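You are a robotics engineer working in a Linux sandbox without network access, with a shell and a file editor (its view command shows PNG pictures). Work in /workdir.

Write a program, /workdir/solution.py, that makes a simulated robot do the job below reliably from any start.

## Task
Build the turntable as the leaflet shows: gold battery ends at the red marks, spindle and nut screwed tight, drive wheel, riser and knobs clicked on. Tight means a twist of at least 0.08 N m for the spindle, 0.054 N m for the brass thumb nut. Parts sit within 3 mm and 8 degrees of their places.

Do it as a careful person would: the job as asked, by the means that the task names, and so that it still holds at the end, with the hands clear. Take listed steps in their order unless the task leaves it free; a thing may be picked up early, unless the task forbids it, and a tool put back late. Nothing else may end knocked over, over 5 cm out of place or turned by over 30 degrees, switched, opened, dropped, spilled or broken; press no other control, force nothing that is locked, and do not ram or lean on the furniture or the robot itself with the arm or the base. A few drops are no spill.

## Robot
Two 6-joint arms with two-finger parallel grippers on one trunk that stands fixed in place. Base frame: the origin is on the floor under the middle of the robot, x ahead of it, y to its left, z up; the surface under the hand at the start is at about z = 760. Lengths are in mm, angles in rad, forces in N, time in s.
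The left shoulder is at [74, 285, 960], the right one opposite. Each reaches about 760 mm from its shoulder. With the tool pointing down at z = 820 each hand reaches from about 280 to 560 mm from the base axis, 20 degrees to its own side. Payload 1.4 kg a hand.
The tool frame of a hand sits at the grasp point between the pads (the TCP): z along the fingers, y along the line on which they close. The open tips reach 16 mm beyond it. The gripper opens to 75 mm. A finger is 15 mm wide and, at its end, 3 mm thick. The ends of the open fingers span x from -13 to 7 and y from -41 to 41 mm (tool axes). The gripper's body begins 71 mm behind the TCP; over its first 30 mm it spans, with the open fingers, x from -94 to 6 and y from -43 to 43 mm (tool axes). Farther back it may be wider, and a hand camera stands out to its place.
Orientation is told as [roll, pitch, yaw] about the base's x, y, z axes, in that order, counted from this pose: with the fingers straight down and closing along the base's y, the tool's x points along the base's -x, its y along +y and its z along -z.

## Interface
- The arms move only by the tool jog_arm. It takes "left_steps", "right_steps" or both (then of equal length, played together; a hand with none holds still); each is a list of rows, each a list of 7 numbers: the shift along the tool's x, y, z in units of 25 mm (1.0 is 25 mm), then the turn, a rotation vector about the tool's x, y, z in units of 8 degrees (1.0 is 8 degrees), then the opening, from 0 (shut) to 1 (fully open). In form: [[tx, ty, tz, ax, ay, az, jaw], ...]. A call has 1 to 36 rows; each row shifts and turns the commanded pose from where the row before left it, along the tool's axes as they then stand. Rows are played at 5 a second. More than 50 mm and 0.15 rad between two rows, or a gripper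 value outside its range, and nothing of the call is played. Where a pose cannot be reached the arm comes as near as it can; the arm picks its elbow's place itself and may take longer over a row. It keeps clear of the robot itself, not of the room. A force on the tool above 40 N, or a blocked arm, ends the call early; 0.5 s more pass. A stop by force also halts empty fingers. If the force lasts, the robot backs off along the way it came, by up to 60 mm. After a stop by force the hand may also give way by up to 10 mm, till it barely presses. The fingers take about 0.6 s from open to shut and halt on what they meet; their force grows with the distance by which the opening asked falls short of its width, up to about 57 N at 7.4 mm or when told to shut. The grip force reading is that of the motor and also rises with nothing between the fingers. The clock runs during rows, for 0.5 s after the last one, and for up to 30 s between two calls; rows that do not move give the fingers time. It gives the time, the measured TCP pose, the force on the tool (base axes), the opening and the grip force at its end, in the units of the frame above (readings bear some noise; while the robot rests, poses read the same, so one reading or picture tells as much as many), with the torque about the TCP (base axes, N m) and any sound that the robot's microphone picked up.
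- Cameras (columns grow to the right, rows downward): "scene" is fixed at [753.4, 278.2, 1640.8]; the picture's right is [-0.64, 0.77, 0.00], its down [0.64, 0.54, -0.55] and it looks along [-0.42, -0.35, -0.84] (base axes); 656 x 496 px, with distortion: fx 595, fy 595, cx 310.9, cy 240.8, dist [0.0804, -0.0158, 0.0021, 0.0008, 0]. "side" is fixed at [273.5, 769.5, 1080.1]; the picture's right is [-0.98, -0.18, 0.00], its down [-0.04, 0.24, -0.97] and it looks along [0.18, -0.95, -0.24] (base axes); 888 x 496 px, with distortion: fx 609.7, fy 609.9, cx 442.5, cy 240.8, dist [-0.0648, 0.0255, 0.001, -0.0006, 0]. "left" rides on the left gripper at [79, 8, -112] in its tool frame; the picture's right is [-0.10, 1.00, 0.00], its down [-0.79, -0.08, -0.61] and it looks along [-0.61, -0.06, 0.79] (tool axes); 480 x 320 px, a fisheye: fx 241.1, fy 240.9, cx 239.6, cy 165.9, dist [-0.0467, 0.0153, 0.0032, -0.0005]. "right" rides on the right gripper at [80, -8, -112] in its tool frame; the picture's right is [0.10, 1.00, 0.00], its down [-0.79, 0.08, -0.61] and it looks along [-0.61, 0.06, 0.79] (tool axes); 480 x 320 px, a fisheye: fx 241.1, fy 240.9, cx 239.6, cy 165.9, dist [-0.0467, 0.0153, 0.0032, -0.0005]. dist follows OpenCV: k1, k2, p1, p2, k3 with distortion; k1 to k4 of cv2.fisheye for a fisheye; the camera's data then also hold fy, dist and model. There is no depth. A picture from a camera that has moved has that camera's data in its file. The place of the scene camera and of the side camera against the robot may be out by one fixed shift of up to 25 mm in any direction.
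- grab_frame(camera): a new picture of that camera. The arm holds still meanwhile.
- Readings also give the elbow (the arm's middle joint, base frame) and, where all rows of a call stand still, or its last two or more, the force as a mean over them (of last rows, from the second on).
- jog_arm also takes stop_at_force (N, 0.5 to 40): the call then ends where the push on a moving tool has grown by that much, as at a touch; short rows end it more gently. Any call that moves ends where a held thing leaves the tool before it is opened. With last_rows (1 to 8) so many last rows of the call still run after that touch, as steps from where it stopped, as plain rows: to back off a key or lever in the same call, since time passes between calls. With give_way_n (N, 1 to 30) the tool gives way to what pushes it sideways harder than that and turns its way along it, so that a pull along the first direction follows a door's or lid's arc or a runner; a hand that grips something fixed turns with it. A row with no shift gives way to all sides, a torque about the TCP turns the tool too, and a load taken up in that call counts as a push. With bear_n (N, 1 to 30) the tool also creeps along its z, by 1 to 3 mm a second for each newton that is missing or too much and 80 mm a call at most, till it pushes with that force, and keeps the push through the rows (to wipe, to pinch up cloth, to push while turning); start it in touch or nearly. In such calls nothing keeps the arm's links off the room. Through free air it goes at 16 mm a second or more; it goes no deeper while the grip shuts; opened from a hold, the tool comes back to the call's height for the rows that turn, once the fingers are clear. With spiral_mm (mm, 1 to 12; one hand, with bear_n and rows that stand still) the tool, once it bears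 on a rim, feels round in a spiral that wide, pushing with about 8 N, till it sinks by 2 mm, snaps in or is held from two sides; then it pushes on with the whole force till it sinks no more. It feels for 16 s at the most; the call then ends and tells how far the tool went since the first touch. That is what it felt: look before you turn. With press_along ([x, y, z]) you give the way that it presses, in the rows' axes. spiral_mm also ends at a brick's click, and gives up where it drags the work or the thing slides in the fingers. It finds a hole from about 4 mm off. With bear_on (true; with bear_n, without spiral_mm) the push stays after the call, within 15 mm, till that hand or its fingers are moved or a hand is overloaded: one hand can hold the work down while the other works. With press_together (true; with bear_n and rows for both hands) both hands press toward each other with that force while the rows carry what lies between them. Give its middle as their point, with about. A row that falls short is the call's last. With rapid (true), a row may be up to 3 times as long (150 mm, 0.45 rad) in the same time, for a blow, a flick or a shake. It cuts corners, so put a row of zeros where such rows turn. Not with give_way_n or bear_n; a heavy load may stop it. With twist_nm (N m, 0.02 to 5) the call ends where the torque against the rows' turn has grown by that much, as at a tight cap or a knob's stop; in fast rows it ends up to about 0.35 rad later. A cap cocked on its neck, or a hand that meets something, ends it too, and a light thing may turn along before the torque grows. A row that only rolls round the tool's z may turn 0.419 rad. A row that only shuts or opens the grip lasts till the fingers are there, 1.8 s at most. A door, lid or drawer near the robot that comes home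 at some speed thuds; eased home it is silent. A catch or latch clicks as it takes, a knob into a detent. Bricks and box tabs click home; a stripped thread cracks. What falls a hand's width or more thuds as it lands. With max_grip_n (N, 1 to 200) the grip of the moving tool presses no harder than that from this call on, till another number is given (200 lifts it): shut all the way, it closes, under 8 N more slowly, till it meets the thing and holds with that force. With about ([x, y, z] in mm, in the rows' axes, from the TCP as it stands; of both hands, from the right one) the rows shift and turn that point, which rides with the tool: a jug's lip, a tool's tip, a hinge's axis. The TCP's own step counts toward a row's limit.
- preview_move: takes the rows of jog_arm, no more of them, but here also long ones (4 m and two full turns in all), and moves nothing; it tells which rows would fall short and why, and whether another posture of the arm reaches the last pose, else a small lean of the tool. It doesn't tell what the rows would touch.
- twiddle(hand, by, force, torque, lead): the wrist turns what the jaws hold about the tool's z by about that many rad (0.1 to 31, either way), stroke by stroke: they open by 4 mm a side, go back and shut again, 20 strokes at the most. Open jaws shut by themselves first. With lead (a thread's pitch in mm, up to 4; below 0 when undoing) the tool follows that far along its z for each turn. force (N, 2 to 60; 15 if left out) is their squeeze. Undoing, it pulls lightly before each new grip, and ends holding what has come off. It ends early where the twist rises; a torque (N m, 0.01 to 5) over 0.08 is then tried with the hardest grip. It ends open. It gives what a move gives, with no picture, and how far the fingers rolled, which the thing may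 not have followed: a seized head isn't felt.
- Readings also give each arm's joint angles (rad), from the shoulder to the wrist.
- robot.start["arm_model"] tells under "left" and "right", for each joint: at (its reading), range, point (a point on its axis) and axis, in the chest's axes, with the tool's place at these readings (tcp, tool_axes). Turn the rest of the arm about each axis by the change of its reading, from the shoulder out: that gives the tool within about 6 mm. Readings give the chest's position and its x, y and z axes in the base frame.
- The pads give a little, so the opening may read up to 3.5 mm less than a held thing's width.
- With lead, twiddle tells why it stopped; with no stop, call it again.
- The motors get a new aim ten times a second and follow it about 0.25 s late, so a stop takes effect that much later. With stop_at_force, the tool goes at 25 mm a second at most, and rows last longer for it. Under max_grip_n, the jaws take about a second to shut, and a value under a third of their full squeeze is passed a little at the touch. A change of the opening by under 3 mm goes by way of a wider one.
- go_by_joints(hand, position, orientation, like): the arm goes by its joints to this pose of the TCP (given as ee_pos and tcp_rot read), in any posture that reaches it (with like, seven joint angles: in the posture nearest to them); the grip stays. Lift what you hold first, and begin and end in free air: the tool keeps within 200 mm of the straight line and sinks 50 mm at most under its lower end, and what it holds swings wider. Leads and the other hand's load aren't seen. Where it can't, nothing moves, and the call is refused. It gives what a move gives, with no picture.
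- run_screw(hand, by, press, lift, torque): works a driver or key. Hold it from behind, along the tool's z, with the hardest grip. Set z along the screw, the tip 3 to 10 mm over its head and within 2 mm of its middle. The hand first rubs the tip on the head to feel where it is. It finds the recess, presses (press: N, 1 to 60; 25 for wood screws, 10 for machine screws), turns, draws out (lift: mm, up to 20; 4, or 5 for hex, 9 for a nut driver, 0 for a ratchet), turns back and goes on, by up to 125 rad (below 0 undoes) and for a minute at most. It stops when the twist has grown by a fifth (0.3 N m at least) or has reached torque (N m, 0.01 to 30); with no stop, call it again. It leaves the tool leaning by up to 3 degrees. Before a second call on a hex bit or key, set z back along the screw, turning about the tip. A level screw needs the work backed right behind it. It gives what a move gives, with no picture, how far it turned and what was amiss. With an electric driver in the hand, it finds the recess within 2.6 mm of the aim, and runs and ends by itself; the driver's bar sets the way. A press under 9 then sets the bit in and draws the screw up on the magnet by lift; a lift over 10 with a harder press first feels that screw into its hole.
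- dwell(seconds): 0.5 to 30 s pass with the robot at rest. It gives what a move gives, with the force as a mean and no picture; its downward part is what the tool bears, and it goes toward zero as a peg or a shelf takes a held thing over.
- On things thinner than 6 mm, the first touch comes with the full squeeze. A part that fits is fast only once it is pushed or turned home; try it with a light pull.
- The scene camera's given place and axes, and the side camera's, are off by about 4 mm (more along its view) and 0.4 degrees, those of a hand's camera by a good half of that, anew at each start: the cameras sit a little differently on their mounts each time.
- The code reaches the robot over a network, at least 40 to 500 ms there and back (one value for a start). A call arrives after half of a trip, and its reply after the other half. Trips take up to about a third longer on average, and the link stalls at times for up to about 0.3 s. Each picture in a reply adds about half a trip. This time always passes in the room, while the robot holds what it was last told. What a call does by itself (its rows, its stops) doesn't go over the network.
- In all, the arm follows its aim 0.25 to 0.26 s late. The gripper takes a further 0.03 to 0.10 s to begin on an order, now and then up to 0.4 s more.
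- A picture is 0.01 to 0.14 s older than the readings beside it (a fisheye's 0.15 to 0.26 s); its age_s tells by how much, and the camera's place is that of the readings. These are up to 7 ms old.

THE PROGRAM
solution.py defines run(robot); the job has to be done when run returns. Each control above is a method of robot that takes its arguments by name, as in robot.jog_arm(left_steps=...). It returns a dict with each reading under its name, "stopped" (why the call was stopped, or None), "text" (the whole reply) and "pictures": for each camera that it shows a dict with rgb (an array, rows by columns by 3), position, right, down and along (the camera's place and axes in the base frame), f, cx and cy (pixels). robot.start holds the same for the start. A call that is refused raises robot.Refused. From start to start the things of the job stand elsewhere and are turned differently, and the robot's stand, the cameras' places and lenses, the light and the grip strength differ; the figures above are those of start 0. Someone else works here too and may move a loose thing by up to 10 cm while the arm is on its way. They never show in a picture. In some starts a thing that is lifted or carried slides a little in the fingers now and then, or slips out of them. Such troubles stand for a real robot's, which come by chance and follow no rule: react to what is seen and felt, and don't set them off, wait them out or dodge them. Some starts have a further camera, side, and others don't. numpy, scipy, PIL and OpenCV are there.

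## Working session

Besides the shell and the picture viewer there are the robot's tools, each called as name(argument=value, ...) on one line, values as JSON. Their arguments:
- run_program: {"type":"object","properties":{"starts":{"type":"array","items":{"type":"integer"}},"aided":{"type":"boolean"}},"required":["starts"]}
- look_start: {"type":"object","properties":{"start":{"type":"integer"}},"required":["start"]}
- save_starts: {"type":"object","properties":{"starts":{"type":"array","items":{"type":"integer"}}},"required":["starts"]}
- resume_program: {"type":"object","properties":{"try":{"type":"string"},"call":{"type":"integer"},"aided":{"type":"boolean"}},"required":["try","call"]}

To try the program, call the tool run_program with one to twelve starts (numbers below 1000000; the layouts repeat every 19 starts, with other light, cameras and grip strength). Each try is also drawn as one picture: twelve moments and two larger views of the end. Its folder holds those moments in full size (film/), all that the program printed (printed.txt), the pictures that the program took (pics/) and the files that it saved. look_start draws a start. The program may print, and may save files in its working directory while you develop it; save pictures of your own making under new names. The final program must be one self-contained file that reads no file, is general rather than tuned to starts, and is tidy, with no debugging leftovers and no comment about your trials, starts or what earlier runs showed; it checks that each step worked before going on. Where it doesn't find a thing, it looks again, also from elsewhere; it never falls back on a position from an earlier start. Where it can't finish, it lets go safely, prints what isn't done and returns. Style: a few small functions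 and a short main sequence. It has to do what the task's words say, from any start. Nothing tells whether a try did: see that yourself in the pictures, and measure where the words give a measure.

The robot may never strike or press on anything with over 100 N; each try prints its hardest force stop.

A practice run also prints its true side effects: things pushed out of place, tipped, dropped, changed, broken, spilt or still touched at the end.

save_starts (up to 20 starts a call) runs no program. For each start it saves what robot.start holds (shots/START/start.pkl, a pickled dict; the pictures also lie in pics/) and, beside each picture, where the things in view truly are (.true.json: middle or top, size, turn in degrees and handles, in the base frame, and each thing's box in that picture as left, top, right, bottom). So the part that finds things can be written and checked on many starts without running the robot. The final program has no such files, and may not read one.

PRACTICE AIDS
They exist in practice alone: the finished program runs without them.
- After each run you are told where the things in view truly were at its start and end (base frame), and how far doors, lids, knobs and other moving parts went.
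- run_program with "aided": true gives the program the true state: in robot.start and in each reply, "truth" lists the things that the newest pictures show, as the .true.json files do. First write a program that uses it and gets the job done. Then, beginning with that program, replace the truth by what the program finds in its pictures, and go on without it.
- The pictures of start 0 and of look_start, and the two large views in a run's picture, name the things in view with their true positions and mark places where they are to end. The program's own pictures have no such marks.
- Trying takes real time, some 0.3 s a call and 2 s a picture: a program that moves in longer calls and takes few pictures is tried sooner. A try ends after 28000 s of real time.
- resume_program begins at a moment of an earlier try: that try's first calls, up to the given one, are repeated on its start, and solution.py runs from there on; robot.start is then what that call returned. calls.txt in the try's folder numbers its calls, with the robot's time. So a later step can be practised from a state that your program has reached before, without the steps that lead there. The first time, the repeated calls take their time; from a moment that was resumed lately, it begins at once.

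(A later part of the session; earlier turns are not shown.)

```bash
cd /workdir; cat src/d_arm.py src/f_plan.py
```

```text
from c_kit import *


# ---------------------------------------------------------------- the arms

AXES = np.array([Z, Y, Y, Y, X, Z])
LINKS = np.array([(20, 0, 0), (0, 0, 264), (245, 0, 60), (0, 0, -74), (0, 0, 0), (-44, 0, -166.3)])
LOWEST, HIGHEST = np.radians([(-100, -15, -68, -175, -85, -115), (100, 115, 70, -5, 85, 115)])
STIFFNESS = np.array([80, 80, 80, 10, 10, 10]) * 1000.0
LAG = np.radians([0.44, 0.76, 0.47, 0.35, 0.38, 0.4])
BACKLASH, WINDUP = np.radians([0.12, 0, 0, 0, 0.04, 0.04]), np.array([0.1, 0.09, 0.04, 0.05, 0.05, 0.05])
TRIMMERS = [1, 3, 4]


def forward(joints):
    """The tool's pose, from the shoulder."""
    frame = np.eye(4)
    for axis, link, angle in zip(AXES, LINKS, joints):
        frame = frame @ pose(turn=axis * angle)
        frame[:3, 3] += frame[:3, :3] @ link
    return frame @ DOWN


def backward(frames):
    """The joint angles for tool poses from the shoulder; the elbow is stretched for those too far away."""
    axes = frames[..., :3, :3] @ DOWN[:3, :3]
    x, y, z = np.moveaxis(frames[..., :3, 3] - axes @ LINKS[5], -1, 0)
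    heading = np.arctan2(y, x)
    turned = (axes[..., 0, :] + 1j * axes[..., 1, :]) * np.exp(-1j * heading)[..., None]
    pitch = np.arctan2(turned.real[..., 2], axes[..., 2, 2])
    wrist = z + 1j * (np.hypot(x, y) - LINKS[0, 0]) - LINKS[3, 2] * np.exp(1j * pitch)
    upper, fore = LINKS[1, 2], LINKS[2, 2] + 1j * LINKS[2, 0]
    bend = np.arccos(np.clip((abs(wrist) ** 2 - upper ** 2 - abs(fore) ** 2) / (2 * upper * abs(fore)), -1, 1))
    shoulder, elbow = np.angle(wrist / (upper + abs(fore) * np.exp(1j * bend))), bend - np.angle(fore)
    return np.stack([heading, shoulder, elbow, pitch - shoulder - elbow, -np.arcsin(turned.imag[..., 2].clip(-1, 1)),
                     np.arctan2(turned.imag[..., 0], turned.imag[..., 1])], -1)


def rates(function, values):
    """The twist of a pose for a unit change in each of the values that it depends on."""
    frame = function(values)
    return np.transpose([twist_between(frame, function(values + step)) for step in np.eye(len(values)) * 1e-5]) / 1e-5


def strides(start, end, stride):
    """Into how many rows a move between two poses is to be cut."""
    twist = twist_between(start, end)
    return int(max(np.linalg.norm(twist[:3]) / stride, np.linalg.norm(twist[3:]) / 0.135)) + 1


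@functools.cache
def make_hand(gap, body=False):
    """The gripper at this opening, in the tool's axes: what its own camera sees of it, or its body with the camera."""
    cuts = [(TIP, 5.7, -6, 0, 2.7), (-8, 6.8, -25, 0.7, 6.5), (-18, 6.9, -33.5, 1.2, 9.5),
            (-45, 7.1, -58.5, 2.6, 20.7), (-62, 7.3, -78, 3.5, 26.5)]
    solids = [box((-100, 10), span(0, max(gap + 54, 84)), (-72, -62), BLACK), box((-94, 10), (-43, 43), (-100, -72), BLACK)]
    if body:
        solids += [Tube(32, -200, -100, BLACK, x=-44), box((-14, 70), (-12, 12), (-128, -116), BLACK),
                   Block([(x, y, z) for x, z in ((70, -122), (88, -104), (106, -122), (88, -140)) for y in (-21, 21)], BLACK)]
    else:
        solids += [Block([(x, side * (gap / 2 + y), z) for z, front, back, inner, outer in pair
                          for x in (front, back) for y in (inner, outer)], BLACK)
                   for side in (1, -1) for pair in zip(cuts, cuts[1:])]
    return Thing("hand", solids)


class Mishap(Exception):
    """A step did not go as it should."""


def expect(condition, complaint):
    if not condition:
        raise Mishap(complaint)


class Arm:
    """One arm. Its readings are off; `error` holds what its camera has shown about that: for each joint
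    an offset, a play that changes as it moves and a sag that grows with its angle, and the shoulder's pose."""

    PLAY = np.radians([0.06, 0.06, 0.07, 0.14, 0.14, 0.14])
    FIRST_DOUBT = block_diag(np.diag(np.r_[np.radians([3, 1, 1, 4, 4, 4]), PLAY, [0.003] * 3, 0.02, 0.02, 0.003] ** 2),
                             doubt((35, 35, 12), (0.3, 1.3, 0)))

    def __init__(self, robot, side):
        self.robot, self.side, self.sign = robot, side, 1 if side == "left" else -1
        self.shoulder = np.add(robot.start["chest position"], (60, 300 * self.sign, 0))
        self.home = backward(pose((215, 120 * self.sign, 70)) @ DOWN)
        self.stand = make_stand(pose(-300 * self.sign * Y))
        self.error, self.doubt = np.zeros(24), self.FIRST_DOUBT
        self.heard, self.burden, self.failures = "", 0, []
        self.note(robot.start)
        self.seen_at, self.opening = self.joints, OPEN
        self.mount = self.told_mount = inverse(self.frame) @ Picture(robot.start["pictures"][side]).told
        self.mount_twists = []

    def note(self, reply, aim=None):
        """Take in the readings. They come from the motors, which lead the joints where they pull toward an aim."""
        turn = Rotation.from_euler("xyz", reply[f"{self.side}_tcp_rot"]).as_matrix()
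        motors = backward(pose(reply[f"{self.side}_ee_pos"] - self.shoulder, turn) @ DOWN)
        self.aim = motors if aim is None else aim
        self.joints = motors - WINDUP * (self.aim - motors) - BACKLASH * np.tanh((self.aim - motors) / np.radians(0.18))
        self.gap, self.reply = reply[f"{self.side}_finger_gap"], reply
        self.heard += str(reply.get("heard", ""))

    # Where the tool truly is.

    @staticmethod
    def gearing(error):
        leverage = np.eye(6)
        leverage[2, 1] = leverage[3, 1:3] = 1
        return np.eye(6) + error[12:18, None] * leverage

    def tool(self, joints, error=None):
        error = self.error if error is None else error
        return nudged(pose(self.shoulder), error[18:]) @ forward(self.gearing(error) @ joints + error[:6] + error[6:12])

    @property
    def frame(self):
        return self.tool(self.joints)

    def solve(self, frames):
        joints = backward(inverse(nudged(pose(self.shoulder), self.error[18:])) @ frames)
        return (joints - self.error[:6] - self.error[6:12]) @ np.linalg.inv(self.gearing(self.error)).T

    def strain(self, frames):
        """How near the joints come at these tool poses to where a move has failed, or to the ends of their ranges."""
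        joints = self.solve(frames)
        slack = np.degrees(np.minimum(joints - LOWEST, HIGHEST - joints).min(-1))
        elbow = np.degrees(joints[..., 2] - LOWEST[2]) + 8
        shunned = sum(4 * np.exp(-12 * ((joints - failure) ** 2).sum(-1)) for failure in self.failures)
        return np.where(slack > 2, (15 / slack.clip(1)) ** 2 + (40 / elbow.clip(1)) ** 2 + shunned, np.inf)

    # The hand's camera.

    def fit_mount(self, data):
        """Find how the camera sits on its mount from where it sees the fingers."""
        picture, hand = Picture(data), make_hand(round(self.gap))
        picture.frame, picture.blind[215:] = self.told_mount, 1
        shifts = shifts_within(8, 8, 8, 2)
        picture.frame = inverse(shifts[Edges(picture, [hand], spacing=4).scores(shifts, 1.5).argmax()]) @ picture.frame
        edges = Edges(picture, [hand])
        edges.align({picture: doubt(2, 0.2)}, (4, 3, 2))
        if edges.share() > 0.6:
            self.mount_twists.append(twist_between(self.told_mount, picture.frame))
            self.mount = nudged(self.told_mount, np.median(self.mount_twists, axis=0))

    def picture(self):
        """A new picture, with the covariance of the pose it is believed to be taken from."""
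        data = self.robot.grab_frame(camera=self.side)["pictures"][self.side]
        if self.opening == OPEN and len(self.mount_twists) < 7:
            self.fit_mount(data)
        picture = Picture(data)
        picture.frame = self.mount
        picture.cover(make_hand(round(self.gap)))
        kept = np.ones(24)
        kept[6:12] = 0.8 * np.exp(-2 * np.linalg.norm(self.joints - self.seen_at))
        self.error, self.doubt, self.seen_at = self.error * kept, self.doubt * np.outer(kept, kept), self.joints
        self.doubt[6:12, 6:12] += np.diag(self.PLAY ** 2 * (1 - kept[6] ** 2))
        picture.frame = self.frame @ self.mount
        self.slopes = rates(lambda error: self.tool(self.joints, error) @ self.mount, self.error)
        return picture, self.slopes @ self.doubt @ self.slopes.T

    def learn(self, camera, before, after):
        """Take in that the last picture put the camera there and narrowed its covariance."""
        gain = self.doubt @ self.slopes.T @ np.linalg.inv(before)
        self.doubt = self.doubt - gain @ (before - after) @ gain.T
        for _ in range(3):
            self.error = self.error + gain @ twist_between(self.frame @ self.mount, camera)

    # Moving.

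    def jump(self, joints):
        """Go by the joints to an aim that does not depend on the earlier ones; tells whether the robot could."""
        frame = pose(self.shoulder) @ forward(joints) @ DOWN
        try:
            self.note(self.robot.go_by_joints(hand=self.side, position=frame[:3, 3].tolist(),
                                              orientation=Rotation.from_matrix(frame[:3, :3]).as_euler("xyz").tolist(),
                                              like=self.reply[f"{self.side}_joint angles"]), joints)
        except self.robot.Refused:
            return False
        return True

    def play(self, path, **options):
        """Aim at each of these joint angles in turn, five a second, with more in between where they are far apart."""
        aims = [self.aim]
        for aim in np.clip(path, LOWEST - 0.05, HIGHEST + 0.05):
            aims += list(np.linspace(aims[-1], aim, 1 + strides(forward(aims[-1]), forward(aim), 40))[1:])
        steps = [inverse(forward(start)) @ forward(end) for start, end in zip(aims, aims[1:])]
        rows = [np.r_[step[:3, 3] / 25, np.degrees(turn_of(step)) / 8, self.opening / OPEN].tolist() for step in steps]
        for first in range(0, len(rows), 36):
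            reply = self.robot.jog_arm(**{f"{self.side}_steps": rows[first:first + 36]}, **options)
            trouble = reply["stopped"] or next((key for key in reply if "out of reach" in key), None)
            self.note(reply, None if trouble else aims[-1])
            if trouble:
                self.jump(self.joints)
                raise Mishap(trouble)

    def follow(self, path, force=0, **options):
        """Take the joints along a path, each aimed ahead by the lag that its friction causes, pushing down with a force."""
        aims = path + LAG * np.clip(np.diff([self.joints, *path], axis=0) / np.radians(0.1), -1, 1)
        self.play(aims + [self.bend(joints, force) for joints in path], **options)

    def line(self, start, end, stride=8):
        """Joint angles along the straight line between two tool poses."""
        parts = np.linspace(0, 1, 1 + strides(start, end, stride))[1:]
        return self.solve(np.array([nudged(start, part * twist_between(start, end)) for part in parts]))

    def glide(self, *frames, stride=8):
        self.follow(np.vstack([self.line(start, end, stride) for start, end in zip((self.frame, *frames), frames)]))

    def levers(self, point, joints=None):
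        """How far a point of the tool moves for a unit turn of each joint."""
        return rates(lambda angles: self.tool(angles) @ pose(point), self.joints if joints is None else joints)[:3]

    def bend(self, joints, force):
        """How far the aim must lie beyond the joints for the pads to bear their burden and push down with this force."""
        return (self.burden - force) * self.levers(PAD, joints)[2] / STIFFNESS if force != self.burden else np.zeros(6)

    def settle(self, frame, point, upright, level):
        """Trim the shoulder and the wrist till a point of the tool is within so many mm of where `frame` has it."""
        stuck, bend = np.zeros(6), self.bend(self.joints, 0)
        for _ in range(7):
            levers, step, before = self.levers(point)[:, TRIMMERS], np.zeros(6), self.joints
            turns = np.linalg.solve(levers, apply(frame, point) - apply(self.frame, point))
            step[TRIMMERS] = turns * (abs(turns) * np.linalg.norm(levers, axis=0) > (upright, level, level))
            if not step.any() or stuck.max() > 3:
                return
            stuck *= np.sign(step) == np.sign(self.aim - bend - before)
            aim = np.where(step, before + bend + step + np.sign(step) * LAG * (1 + 0.4 * stuck), self.aim)
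            if not self.jump(aim):
                self.play([aim])
            stuck += (self.joints - before) * np.sign(step) < abs(step) / 2

    def press(self, force):
        """Push straight down from where the tool rests with this force, or as hard as the robot allows, and let up again."""
        rest, bend = self.joints, self.bend(self.joints, force)
        with contextlib.suppress(Mishap):
            self.play(rest + np.outer([0.25, 0.5, 0.75, 1, 1, 1], bend))
            self.play(self.joints + np.outer([0.5, 0], bend))
        expect(self.gap > 5, "it has slipped")

    def open(self, gap):
        """Let up every push and open the fingers."""
        self.opening, self.burden = min(gap, OPEN), 0
        self.play([self.joints] * 2, max_grip_n=200)

    def shut(self, force):
        self.opening = 0
        self.play([self.joints], max_grip_n=force)
from e_bench import *


# ---------------------------------------------------------------- planning

HOVER, MARGIN, EASY = 28, 12, 9


def effort(arm, tools, lift=0):
    """How awkward the arm finds these tool poses and the same ones lifted; infinite where it cannot take them."""
    tilt = np.degrees(np.arccos(-tools[..., 2, 2].clip(-1, 1)))
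    cost, down = np.full(tilt.shape, np.inf, np.float32), tilt < 62
    cost[down] = 1 + (tilt[down] / 25) ** 2 + 0.8 * arm.strain(tools[down]) + 0.2 * arm.strain(raised(tools[down], lift))
    return cost


def crowding(tool, gap, obstacles):
    """The cost of the hand's nearness to other things; infinite where it would meet them."""
    fingers = clearance(make_hand(gap), tool, obstacles, 5)
    body = clearance(make_hand(gap, True), tool, obstacles, 18) - 5
    return 2 / (fingers + 0.2) + 8 / body - 1 if min(fingers, body) > 0 else np.inf


def own_room(arm, tool, gap):
    """How near the hand comes to the robot's stand where the arm itself takes that to be, up to 15 mm."""
    return min(clearance(make_hand(gap, body), forward(arm.solve(tool)), [arm.stand], 15) for body in (False, True))


def hindrance(bench, arm, tool, gap, obstacles):
    """The cost of crowding, and more where the arm shies away from the robot's stand or that hides the fingers' work."""
    eye = (raised(tool, HOVER) @ arm.mount)[:3, 3]
    hidden = np.isfinite(trace([bench.stand], eye, unit(tool[None, :3, 3] - eye))[0][0])
    return crowding(tool, gap, obstacles) + (15 - own_room(arm, tool, gap)) ** 2 / 12 + 6 * hidden


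def cheapest_route(bench, part, stops):
    """The cheapest way to take a part from the first stop to the second, set down at others between where that helps.

    Gives the cost, and for the first leg the arm, the stop where it ends and the holds at both of its ends."""
    lifts = [HOVER, HOVER + part.depth] + [HOVER] * len(stops)
    costs = np.array([np.vstack([effort(arm, stop @ part.holds, lift) for arm in bench.arms]) for stop, lift in zip(stops, lifts)])
    if part.joint == "screw":
        costs[1] += 60 / (costs[1] < EASY).sum(1, keepdims=True).clip(1)
    checked, obstacles, grips = set(), bench.obstacles(part), len(part.holds)
    graph = np.zeros((len(stops) + 2 * grips,) * 2)
    while True:
        graph[:len(stops), len(stops):] = costs.min(2)
        total, after = dijkstra(graph, False, 1, True)
        if np.isinf(total[0]):
            return np.inf, None, None, None, None
        stop, visits = 0, []
        while stop != 1:
            grip, ends = after[stop] - len(stops), (stop, after[after[stop]])
            visits += [(end, grip, costs[end, grip].argmin()) for end in ends]
            stop = ends[1]
        holds = [part.holds[grip % grips, turn] for _, grip, turn in visits]
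        if checked.issuperset(visits):
            return total[0], bench.arms[visits[0][1] // grips], visits[1][0], *holds[:2]
        for visit, hold in zip(visits, holds):
            if visit not in checked:
                gap = part.width + (MARGIN // 2 if visit[0] == 1 else MARGIN)
                costs[visit] += hindrance(bench, bench.arms[visit[1] // grips], stops[visit[0]] @ hold, gap, obstacles)
        checked.update(visits)


def free_places(bench, part, near):
    """Points on the mat where there is room to set the part down, the nearest first."""
    places = apply(bench.mat.frame, shifts_within(90, 300, 0, 30)[:, :3, 3] + MAT_TOP * Z)
    room = Thing("room", [Tube(part.size + 12, 2, 50, GREY)])
    return (place for place in sorted(places, key=lambda place: np.linalg.norm(place - near))
            if clearance(room, pose(place), bench.things(part), 1) > 0)


def plan_leg(bench, part):
    """The arm that takes the part next, its hold on it, the thing that the part goes to and its pose on that."""
    stops = [part.frame, bench.base.frame @ part.site]
    cost, arm, end, hold, last_hold = cheapest_route(bench, part, stops)
    if cost > 20 and part.name != "board" and not bench.entered(part):
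        places = list(itertools.islice(free_places(bench, part, bench.base.frame[:3, 3]), 24))
        for attitude in part.attitudes(45):
            if abs(attitude[2, 2] - part.site[2, 2]) < 0.1 or (abs(attitude[2, 2]) < 0.2 and part.frame[2, 2] < 0.5):
                stops += [pose(place) @ attitude for place in places]
        cost, arm, end, hold, last_hold = cheapest_route(bench, part, stops)
    expect(np.isfinite(cost), "no hand can take it to its place")
    target = bench.base if end == 1 else bench.mat
    return arm, hold, target, inverse(target.frame) @ stops[end] @ last_hold @ inverse(hold)


def room_at(bench, arm, tool, obstacles, enough):
    """How near the hand and its load come to anything with the tool at this pose."""
    gap = round(max(arm.gap, arm.opening))
    for thing in (make_hand(gap), make_hand(gap, True), *bench.loads(arm)):
        enough = clearance(thing, tool @ thing.local, obstacles, enough)
    return min(enough, own_room(arm, tool, gap))


def over(bench, tool):
    """The tool's pose raised till the fingertips are above all that stands near them."""
    top = TABLE_TOP + bench.heights(tool[:3, 3] + shifts_within(32, 32, 0, 4)[:, :3, 3]).max()
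    return raised(tool, max(HOVER, top + TIP + 10 - tool[2, 3]))


def travel(bench, arm, frame):
    """Take the tool to a pose on the flattest arch that keeps the hand and its load clear."""
    obstacles, joints, ways = bench.obstacles(), arm.solve(frame), []
    count = max(strides(arm.frame, frame, 22), int(abs(joints - arm.joints).max() / 0.12) + 1)
    direct = np.array([arm.tool(each) for each in np.linspace(arm.joints, joints, count + 1)])
    arch = np.minimum(1, 0.4 + np.minimum(np.arange(count + 1), np.arange(count, -1, -1)) / 5)
    for up, ahead in ((0, 0), (20, 0), (45, 0), (45, -50), (45, 50), (90, 0), (90, 80), (150, 0)):
        path = np.clip(arm.solve(poses(np.outer(arch, (ahead, 0, up)), 0 * direct[:, 0, :3]) @ direct), LOWEST, HIGHEST)
        room = 12
        for each in path[1:-1]:
            room = room_at(bench, arm, arm.tool(each), obstacles, room)
        ways.append((room, [*path, joints] if up else path[1:]))
        if room == 12:
            break
    arm.follow(np.array(max(ways, key=lambda way: way[0])[1]))


def make_way(bench, arm=None):
    """Send every other arm home."""
    for other in bench.arms:
        if other is not arm and abs(other.joints - other.home).max() > 0.1:
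            travel(bench, other, other.tool(other.home))


def peer(bench, point, distance, arms):
    """Take a picture of a point with the arm that sees it most easily, from above and from elsewhere than the last ones."""
    aims = np.array([spin(Z, yaw) @ spin(Y, 180 - tilt) for yaw in range(-120, 121, 15) for tilt in range(-30, 41, 10)])
    tools, obstacles, choices = pose(point) @ aims @ pose((-35, 0, -distance)), bench.obstacles(), []
    for arm in arms:
        eyes = (tools @ arm.mount)[:, :3, 3]
        costs = effort(arm, tools) + 20 * (1 - unit(eyes - point)[:, 2]) + abs(arm.solve(tools) - arm.joints).max(1)
        costs += sum(4 * np.exp(-((eyes - seen.frame[:3, 3]) ** 2).sum(1) / 80 ** 2) for seen in bench.album)
        choices += [(cost, arm, tool) for cost, tool in zip(costs, tools) if np.isfinite(cost)]
    for _, arm, tool in sorted(choices, key=lambda choice: choice[0]):
        if hindrance(bench, arm, raised(tool, -8), OPEN, obstacles) < 0.1:
            make_way(bench, arm)
            arm.opening = OPEN
            travel(bench, arm, tool)
            return bench.look(arm)
    raise Mishap("no camera can be taken there")


def views(bench, places, distance=120, arms=None):
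    """Pictures of these places, given in the mat's axes, as far as they can be had."""
    pictures = []
    for place in places:
        with contextlib.suppress(Mishap):
            pictures.append(peer(bench, apply(bench.mat.frame, place), distance, arms or bench.arms))
    return pictures
```

```bash
cd /workdir; cat src/e_bench.py src/c_kit.py
```

```text
from d_arm import *


# ---------------------------------------------------------------- finding things

SLIDING = doubt((1, 1, 0), (0, 0, 1))
LIKELY, SURE = 0.55, 0.85


def guess_mat(pictures):
    """The mat's rough pose: a green rectangle with the base on its middle."""
    cell, corner = 6, np.array([0, -800, TABLE_TOP + MAT_TOP])
    ground = corner + cell * np.stack([*np.indices((160, 267)), np.zeros((160, 267))], -1)
    votes = 0
    for picture in pictures:
        pixels = picture.pixels(ground)
        votes = votes + (picture.sample(pixels, np.float32(picture.green)) - 0.2) * picture.shows(pixels)
    best = 0, None
    for angle in sorted(range(-40, 41, 4), key=abs):
        x, y = np.moveaxis((np.stack(np.indices((91, 141)), -1) - (45, 70)) * cell @ spin(Z, angle)[:2, :2], -1, 0)
        shape = 2.0 * ((abs(x) < 118) & (abs(y) < 348) & (np.hypot(x - 17, y) > 86)) - ((abs(x) < 150) & (abs(y) < 400))
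        _, score, _, (column, row) = cv2.minMaxLoc(cv2.filter2D(votes, -1, shape, borderType=cv2.BORDER_CONSTANT))
        if score > best[0]:
            best = score, pose(ground[row, column] - MAT_TOP * Z) @ spin(Z, angle)
    expect(best[0] > 0, "the mat is not in sight")
    return best[1]


def off_mat(places):
    """The way from the mat to places that are given in its axes."""
    return (places - np.clip(places, -MAT_HALF, MAT_HALF)) * (1, 1, 0)


class Bench:
    """What is known of the table: the arms, the mat, the base and the parts."""

    def __init__(self, arms, mat_frame):
        self.mat, self.base = make_mat(mat_frame), make_base(mat_frame @ pose(16.6 * X))
        self.room, self.stand = make_room(mat_frame), make_stand(None)
        self.arms, self.parts, self.album = arms, make_parts(), []
        for part in self.parts:
            if part.stand is not None:
                part.carrier, part.local = self.mat, part.stand

    def things(self, *but):
        """All whose place is known and that is in no hand."""
        return [thing for thing in (self.mat, self.base, *self.parts)
                if thing.local is not None and thing.carrier not in self.arms and thing not in but]

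    def obstacles(self, *but):
        """The things, the room and the robot's stand, which is placed by where the hands truly get to in mid-range."""
        left, right = (arm.tool(backward(pose((340, -100 * arm.sign, -110)) @ DOWN))[:3, 3] for arm in self.arms)
        self.stand.frame = pose((left + right) / 2, Z * np.arctan2(right[0] - left[0], left[1] - right[1])) @ pose((-340, 0, 110))
        return [self.room, self.stand, *self.things(*but)]

    def screens(self, *but):
        """All that may hide something from a camera."""
        return self.obstacles(*but)[1:]

    def loads(self, arm):
        return [part for part in self.parts if part.carrier is arm]

    def look(self, arm):
        """A picture from the hand's camera, placed by the mat, the base and what they carry; corrects the arm and the base."""
        picture, before = arm.picture()
        kit = [self.mat, self.base, *(part for part in self.things() if part.carrier)]
        best, screens = (0.42, picture.frame, self.base.frame, None), [*self.loads(arm), *self.screens(*kit)]
        for picture.frame, self.base.frame, slid in self.guesses(picture):
            guess = picture.frame
            for reaches in ((10, 8, 6), (7, 5, 4)):
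                Edges(picture, kit, screens, 5).align({picture: 4 * before, self.base: 9 * slid * SLIDING}, reaches)
            edges = Edges(picture, kit, screens)
            after = edges.align({picture: before, self.base: SLIDING / 4}, priors=[guess, self.base.frame])[picture]
            match = min(edges.share(credit=40), edges.share(self.base, 60) - 0.1) - 0.08 * slid
            if match > best[0]:
                best = match + 0.03, picture.frame, self.base.frame, after
            if match > 0.6:
                break
        _, picture.frame, self.base.frame, after = best
        if after is None:
            arm.doubt = arm.doubt + arm.FIRST_DOUBT / 100
            raise Mishap("the kit is not where the picture should show it")
        arm.learn(picture.frame, before, after)
        self.album = [*self.album[-2:], picture]
        return picture

    def guesses(self, picture):
        """Where the camera and the base may be, and whether the base slid: as believed, or one moved to match the edges."""
        camera, base = picture.frame, self.base.frame
        yield camera, base, False
        yield camera, base, True
        picture.frame, self.base.frame = camera, base
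        slides = base @ np.vstack([shifts_within(104, 104, 0, 4) @ spin(Z, angle) for angle in range(-30, 31, 5)]) @ inverse(base)
        slides = slides[np.argsort(-Edges(picture, [self.base], self.things(), 9).scores(slides, 2.5))]
        turns = camera @ poses(0, np.radians(shifts_within(15, 15, 7, 1)[:, :3, 3] * (1, 1, 2))) @ inverse(camera)
        turns = turns[np.argsort(-Edges(picture, self.things(), spacing=9).scores(turns, 2.5))]
        for turn, slide in zip(turns[:15:3], slides[::3]):
            yield inverse(turn) @ camera, base, False
            yield camera, slide @ base, True

    def heights(self, points, *but):
        """How high over the table the things rise at these points."""
        eye = apply(self.mat.frame, 1e5 * Z)
        rays = unit(points - eye)
        return np.maximum(1e5 + trace(self.things(*but), eye, rays)[0] * rays[:, 2], 0)

    def grounds(self, part, places):
        """The poses of the ground under the part at these places in the mat's axes; it slopes over the mat's edge."""
        places = places * (1, 1, 0)
        heights = self.heights(apply(self.mat.frame, places), part)[:, None]
        outward = off_mat(places)
        beyond, radius = np.linalg.norm(outward, axis=1, keepdims=True), part.width / 2
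        lean = MAT_TOP / (beyond + radius) * (beyond < radius - 1)
        return self.mat.frame @ poses(places + Z * np.maximum(lean * radius, heights), np.cross(Z, unit(outward)) * lean)

    def place(self, part):
        """Where the part's middle is, in the mat's axes."""
        return apply(inverse(self.mat.frame) @ part.frame, part.middle)

    def misfit(self, part):
        """How far the part is beside its site and over it, and by how many degrees it is turned from it."""
        site = self.base.frame @ part.site
        offset, cosines = (part.frame - site)[:3, 3], np.diag(inverse(site) @ part.frame)
        cosine = {"board": cosines.min(), "roller": abs(cosines[2])}.get(part.name, cosines[2])
        return np.hypot(*offset[:2]), offset[2], np.degrees(np.arccos(np.clip(cosine, -1, 1)))

    def entered(self, part):
        """Whether the part has found its way into its site, however far."""
        return np.less(self.misfit(part), (4, part.depth - 0.5, 10)).all()


def sight(bench, picture, points):
    """How well a picture shows these points: from 1 for straight down to 0 for not at all."""
    steepness = unit(points - picture.frame[:3, 3])[:, 2] ** 4
    return steepness * picture.shows(picture.pixels(points)) * np.isinf(picture.trace([bench.stand], points)[0])


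def evidence(picture, points, known, colours):
    """From -1 to 1, how much more the picture at these points is like one of the colours than like the known ones."""
    seen = picture.sample(picture.pixels(points)[None], picture.tints)[0]
    known, *sought = (np.linalg.norm(seen - tint(colour), axis=1) for colour in (known, *colours))
    return (known - np.min(sought, axis=0)) / (known + np.min(sought, axis=0) + 0.1)


def hunches(bench, part, pictures):
    """The places, in the mat's axes, where the pictures show most of the part's colours."""
    places = shifts_within(164, 480, 0, 4)[:, :3, 3] + (-28, 0, 18)
    points, votes, sights = apply(bench.mat.frame, places), np.zeros(len(places)), 0.1
    for picture in pictures:
        weights, known = sight(bench, picture, points), picture.trace(bench.screens(part), points)[1]
        votes += weights * evidence(picture, points, known, {solid.colour for solid in part.solids}).clip(0)
        sights += weights
    chart = (votes / sights / (1 + np.linalg.norm(off_mat(places), axis=1) / 100)).reshape(241, -1)
    chart = cv2.GaussianBlur(chart, (0, 0), part.bulk / 7) - cv2.GaussianBlur(chart, (0, 0), part.bulk / 2.5)
    peaks = (chart * (chart == cv2.dilate(chart, np.ones((7, 7))))).ravel()
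    return places[np.argsort(-peaks)[:min(6, np.count_nonzero(peaks > max(0.01, peaks.max() / 5)))]]


def best_views(bench, pictures, point):
    """Up to three of the pictures, those that show the ground round a point best."""
    sights = np.array([sight(bench, picture, point + shifts_within(16, 16, 0, 8)[:, :3, 3]) for picture in pictures])
    sights = sights.mean(1) * (sights > 0).mean(1) ** 2
    return [pictures[index] for index in np.argsort(-sights)[:3] if sights[index] > sights.max() / 4]


def likely_poses(bench, part, picture, place):
    """The resting poses near a place in which the part's edges match the picture best, the upright one first."""
    found, reach = [], 10 + 0.4 * part.size
    grounds = bench.grounds(part, place + shifts_within(reach, reach, 0, 1.5)[:, :3, 3])
    for attitude in part.attitudes(15):
        ghost = Thing(part.name, part.solids, grounds[len(grounds) // 2] @ attitude)
        scores = Edges(picture, [ghost], [bench.mat, bench.base], 3).scores(grounds @ attitude @ inverse(ghost.frame), 1.2)
        found.append((scores.max(), grounds[scores.argmax()] @ attitude))
    return [frame for _, frame in found[:1] + sorted(found[1:], key=lambda each: -each[0])[:3]]


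def confirm(bench, part, frame, views, freedom, credit=0):
    """Fit the part from this pose to some pictures; gives how well its edges and colours then match, and its pose.

    With credit, a part that is mostly hidden passes."""
    ghost, screens = Thing(part.name, part.solids, frame), bench.screens(part)
    for reaches in ((4, 3), (2,)):
        left, match = freedom, 0
        for picture in map(copy.copy, views):
            edges = Edges(picture, [ghost], screens, 1)
            left = edges.align({ghost: left, picture: doubt(0.4, 0) * (len(views) > 1)}, reaches)[ghost]
            points = apply(ghost.frame, part.middle) + shifts_within(15, 15, 0, 1)[:, :3, 3] * part.size / 10
            (depth, colours), (behind, known) = picture.trace([ghost], points), picture.trace(screens, points)
            shown, matt = picture.shows(picture.pixels(points)) & (depth < behind), 1 - colours[:, 3] ** 4
            likeness = evidence(picture, points, known, [colours]).clip(-matt, matt + (known == GREEN).all(1))
            match += edges.share(credit=credit) + likeness[shown].sum() / (shown.sum() + 10)
    return match / (len(views) + 0.1), ghost.frame


def search(bench, part, pictures, least=LIKELY, loyalty=0.0):
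    """Look for a part all over some pictures, with so much favour for its believed place; tells whether it was found."""
    if not pictures:
        return False
    berths = [raised(bench.base.frame @ part.site, height) for height in (0, 4, 8)]
    berths += [] if part.stand is None else [bench.mat.frame @ part.stand]
    tries = [(frame, best_views(bench, pictures, frame[:3, 3]), 0) for frame in berths]
    for place in hunches(bench, part, pictures):
        views = best_views(bench, pictures, apply(bench.mat.frame, place))
        unlikely = max(np.linalg.norm(off_mat(place)) - 80, 0) / 150
        for frame in likely_poses(bench, part, views[0], place) if views else []:
            tries.append((frame, views, unlikely + 0.1 * (frame[2, 2] < 0.9)))
    if loyalty:
        tries = [(frame, views, malus + loyalty * (np.linalg.norm(apply(frame - part.frame, part.middle)) > 25))
                 for frame, views, malus in tries]

    def rated(tries, freedom, handicap):
        fits = [(*confirm(bench, part, frame, views, freedom), views, malus) for frame, views, malus in tries]
        return sorted(((match - malus - handicap, (frame, views, malus)) for match, frame, views, malus in fits),
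                      key=lambda each: -each[0])

    resting = rated(tries, 9 * SLIDING, 0)
    askew = rated([each for _, each in resting[:3]], doubt(3, 8), 0.2)
    match, (frame, _, _) = max(resting + askew, key=lambda each: each[0])
    if match > least:
        part.carrier, part.frame = None, frame
    return match > least


def spot(bench, picture, part, reach):
    """Find just where a part rests that should be within reach of its believed place; tells whether it is there."""
    around = pose(apply(part.frame, part.middle))
    angles = range(-20, 21, 5) if reach > 3 and (part.name == "board" or abs(part.frame[2, 2]) < 0.9) else [0]
    slides = around @ np.vstack([shifts_within(reach, reach, 0, 1.2) @ spin(Z, angle) for angle in angles]) @ inverse(around)
    slide = slides[Edges(picture, [part], bench.screens(part)).scores(slides, 1.2).argmax()]
    kept, slid = (confirm(bench, part, start, [picture], SLIDING, 12) for start in (part.frame, slide @ part.frame))
    match, frame = slid if slid[0] > kept[0] + 0.08 else kept
    if match > LIKELY:
        part.frame = frame
    return match > LIKELY


def find_hole(bench, part, pictures):
    """A knob's ends differ only in the hole: turn it round if the ends that the pictures show say so."""
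    votes, face = 0, shifts_within(5, 5, 0, 1)[:, :3, 3]
    for picture in pictures:
        if spot(bench, picture, part, 2.5):
            facing = unit(apply(inverse(part.frame), picture.frame[:3, 3]) - part.middle)[2]
            shades = picture.sample(picture.pixels(apply(part.frame, face + 2 * (facing > 0) * part.middle)).reshape(11, 11, 2))
            votes += facing ** 3 * (shades[4:7, 4:7].mean() / np.median(shades) - 0.85)
    if votes < 0:
        part.frame = part.frame @ pose(2 * part.middle) @ DOWN


def spot_in_hand(bench, picture, part):
    """Find whether a held part has slid down between the pads or turned about them; tells whether it is still there."""
    tool, believed = part.carrier.frame, part.frame
    ways = np.array([np.r_[Z, 0, 0, 0], np.r_[np.cross(tool[:3, 1], believed[:3, 3] - apply(tool, PAD)), tool[:3, 1]] / 20])
    slips = np.array([raised(tool @ pose(PAD) @ spin(Y, angle) @ pose(-PAD) @ inverse(tool), rise)
                      for angle in range(-30, 31, 3) for rise in range(-12, 7)])
    slip = slips[Edges(picture, [part], bench.things()).scores(slips, 1.2).argmax()]
    kept, _ = confirm(bench, part, believed, [picture], doubt(0.1, 0.1), 12)
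    match, frame = confirm(bench, part, slip @ believed, [picture], ways.T @ ways, 12)
    if match > kept + 0.22:
        part.frame = frame
    return max(match, kept) > 0.6 * LIKELY
from b_vision import *


# ---------------------------------------------------------------- the kit

TABLE_TOP, MAT_TOP, FLOOR = 760, 9, 19
MAT_HALF = np.array([118.5, 348, 0])
LYING, DOWN = spin(Y, 90), spin(Y, 180)
TIP, PAD, OPEN = 16, 12 * Z, 75
ROLLER_STANDS = [pose((81.5, y, 22.5)) @ LYING for y in (-142, -198, -254, -310)]
BATTERY_STANDS = [pose((-72.7, y, 18.7)) @ LYING for y in (-141, -193)]


def forks(frame, foot, top, apart, colour):
    """The two notched uprights that carry a roller's axle."""
    return [box(span(x, 2.6), ys, zs, colour, frame) for x in (apart, -apart) for ys, zs in
            (((-5.8, 5.8), (foot, top - 5.5)), ((2.7, 5.8), (top - 5.5, top)), ((-5.8, -2.7), (top - 5.5, top)))]


def cradle(x, y, foot, top, apart, colour):
    """The four ribs that hold a battery."""
    return [box(span(x + along, 5.5), span(y + aside, 2.6), (foot, top), colour)
            for along in (18, -18) for aside in (apart, -apart)]


def make_room(frame):
    """The table, the leaflet's easel behind the mat and the far corners, where other things may stand."""
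    easel = [(x + 0.55 * z, y, z) for x in (150, 300) for y in (-340, 340) for z in (0, 330)]
    corners = [box((50, 300), (460 * side, 600 * side), (0, 40), TABLE) for side in (1, -1)]
    return Thing("room", [box((-300, 300), (-600, 600), (-30, 0), TABLE), Block(easel, WHITE), *corners], frame)


def make_stand(frame):
    """The beam that carries the arms and their feet, from the point between the shoulders."""
    feet = [Tube(50, -98, 50, BLACK, y=y) for y in (300, -300)]
    return Thing("stand", [box((-100, 100), (-440, 440), (-180, -98), BLACK), *feet], frame)


def make_mat(frame):
    solids = [box(span(-0.35, 236), span(0, 696), (8, MAT_TOP), GREEN),
              box(span(-0.35, 238), span(0, 698), (0, 8), WOOD),
              box(span(7.7, 12), span(-312, 47), (MAT_TOP, 18), WOOD),
              Tube(7.9, 11, 22, WOOD, 4.1, 7.4, -252), Tube(7.9, MAT_TOP, 11, WOOD, 0, 7.4, -252)]
    solids += [Tube(6, MAT_TOP, 17, WOOD, x=-92.2, y=y) for y in (140, 195)]
    for stand in ROLLER_STANDS:
        solids += forks(pose(stand[:3, 3] * (1, 1, 0)), MAT_TOP, 27, 7.5, WOOD)
    for stand in BATTERY_STANDS:
        solids += cradle(*stand[:2, 3], MAT_TOP, 17, 10, WOOD)
    return Thing("mat", solids, frame)


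def make_base(frame):
    solids = [Tube(85.8, 14.1, 28.9, WHITE, 82.8), Tube(83.8, 15, FLOOR, WHITE),
              box((-120, -84), (-47.9, 47.9), (14.1, 27.6), WHITE),
              Tube(10.7, FLOOR, 30.5, BRASS, 5), Tube(15.3, FLOOR, 24.8, BLACK, 12.4, x=60),
              box(span(-50, 9.6), span(0, 47.4), (FLOOR, 26.2), BLACK)]
    for side in (1, -1):
        solids += [Tube(5.3, FLOOR, FLOOR + 0.1, RED, x=-19 * side, y=54 * side),
                   Tube(2.7, 27.6, 38.1, STEEL, x=-101, y=24 * side), *cradle(0, 36 * side, FLOOR, 26.4, 9, BLACK)]
        solids += [box(span(x, 1), span(36 * side, 10), (FLOOR, 33.5), WHITE) for x in (26.2, -26.2)]
    for angle in (45, 135, 225, 315):
        solids += forks(spin(Z, angle) @ pose(58 * X), FLOOR, 39.8, 7.1, BLACK)
    return Thing("base", solids, frame)


class Part(Thing):
    """A part, built round its own z, with its `site` on the base and the `depth` by which it goes in there.

    It is gripped across `width`: a part that stands with the fingertips down to `grip` over its foot,
    a part that lies (`grip` is None) at its middle. Some parts come on a `stand` on the mat."""

    def __init__(self, name, solids, site, depth, width, grip=None, stand=None, joint="loose", weight=0):
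        super().__init__(name, solids, None)
        self.site, self.depth, self.width, self.stand, self.joint, self.weight = site, depth, width, stand, joint, weight
        self.points, self.turns = np.vstack([solid.points for solid in solids]), 0
        self.middle = (self.points[:, 2].min() + self.points[:, 2].max()) / 2 * Z
        self.bulk, self.size = np.percentile(np.linalg.norm(self.points - self.middle, axis=1), (50, 100))
        turns = [spin(Z, angle) for angle in range(0, 360, 10)]
        grips = [self.grip_at(grip, angle) for angle in range(-180, 180, 5)]
        if name == "roller":
            turns += [turn @ DOWN for turn in turns]
        if name == "board":
            turns, grips = turns[:1], grips + [spin(Z, 180) @ each for each in grips]
        self.holds = np.array(turns) @ np.array(grips)[:, None]

    def grip_at(self, grip, angle):
        """The tool's pose on the part when it is tilted by this angle about the line between its pads."""
        aside = np.clip((45 - (45 - angle) % 90) / 11, -2.3, 2.3)
        tool = spin(Y, 180 - angle) @ pose(-PAD - aside * X)
        if grip is None:
            return tool
        corners = apply(tool, [(-6, 0, TIP), (6.5, 0, TIP)])[:, 2]
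        held = self.points[abs(np.hypot(*self.points.T[:2]) - self.width / 2) < 1, 2]
        waist = (held.min() + held.max()) / 2
        return raised(tool, np.interp(abs(angle), (60, 90, 120), (grip - corners.min(), waist, 2 * waist - grip - corners.max())))

    def attitudes(self, step):
        """The poses in which the part may rest on a flat ground with its middle over the origin, upright first."""
        tilts = [spin(Y, angle) @ pose(-self.middle) for angle in range(-1, 361 if self.name == "board" else 182)]
        heights = [-apply(tilt, self.points)[:, 2].min() for tilt in tilts]
        return [raised(spin(Z, angle) @ tilts[i], heights[i]) for i in range(1, len(tilts) - 1)
                if i == 1 or heights[i] < min(heights[i - 1], heights[i + 1], min(heights) + 7.1)
                for angle in range(0, 360, step if self.name == "board" or abs(tilts[i][2, 2]) < 0.99 else 360)]


def make_parts():
    """The parts in the leaflet's order."""
    roller = [Tube(10.8, -4.1, 4.1, ORANGE), Tube(1.6, -13, 13, STEEL)]
    battery = [Tube(6.7, -24.2, 10.6, BLACK), Tube(6.7, 10.6, 24.2, BRASS)]
    board = [box(span(0, 1.6), span(0, 39.6), (0, 25.6), PINE), box((-4.2, 0), (-13.2, -4.8), (10, 21.5), BLUE),
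             box((-2.4, 0), (3.5, 15), (11.2, 19.8), BLACK), box((-0.9, 0), (-17.3, 17.3), (0, 6), GILT)]
    motor = [Tube(11.7, 0, 15.6, STEEL), Tube(11.8, 2.3, 5.6, RED), Tube(11.7, 15.6, 15.7, POLISH), Tube(1.3, 15.6, 25, STEEL)]
    wheel = [Tube(14.6, 0, 9.4, BLACK), Tube(9.9, 8, 9.5, YELLOW)]
    spindle = [Tube(10, 10.7, 20.9, STEEL), Tube(10, 20.9, 21, POLISH), Tube(3.9, 0, 60, STEEL)]
    bearing = [Tube(10.8, 0, 7, STEEL, 4), Tube(9, 6, 7.1, RED, 6)]
    platter = [Tube(78.7, 0, 13.6, SLATE), Tube(19.6, 13.6, 25.6, BLACK, 4.2)]
    nut = [Tube(11.9, 0, 11.9, BRONZE, 4.2), Tube(11.85, 11, 12, BRASS, 4.25)]
    knob = [Tube(8.8, 0.1, 14.5, LEAD), Tube(8.75, 0, 14.6, GREY)]
    riser = [Tube(24.5, 0, 35, WHITE), Tube(21.9, 30, 35.1, SLATE)]
    return [*(Part("roller", roller, spin(Z, angle) @ pose((58, 0, 37)) @ LYING, 14, 22, stand=stand)
              for angle, stand in zip((45, 135, 315, 225), ROLLER_STANDS)),
            *(Part("battery", battery, spin(Z, angle) @ pose((0, -36, 26)) @ LYING, 14.5, 14, stand=stand, joint="snug")
              for angle, stand in zip((180, 0), BATTERY_STANDS)),
            Part("board", board, pose((-50, 0, 20)), 7, 40, 12, pose((7.5, -312, 11)), "snug"),
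            Part("motor", motor, pose((60, 0, FLOOR)), 6, 24, 8, joint="snug"),
            Part("wheel", wheel, pose((60, 0, 36)), 8, 30, 2, joint="click"),
            Part("spindle", spindle, pose(20 * Z), 11, 21, 14, joint="screw"),
            Part("bearing", bearing, pose(41.5 * Z), 38.5, 22, 0.5, pose((-92.2, 140, 17))),
            Part("platter", platter, pose(39 * Z), 30, 40, 16, weight=1),
            Part("washer", [Tube(9.8, 0, 4, BLUE, 4)], pose(65 * Z), 15, 20, 0.5, pose((-92.2, 195, 17))),
            Part("nut", nut, pose(70 * Z), 10, 24, 3, joint="screw"),
            *(Part("knob", knob, pose((-101, y, 30)), 8, 19, 4, joint="click") for y in (24, -24)),
            Part("riser", riser, pose(53 * Z), 12, 49, 18, joint="click")]
```

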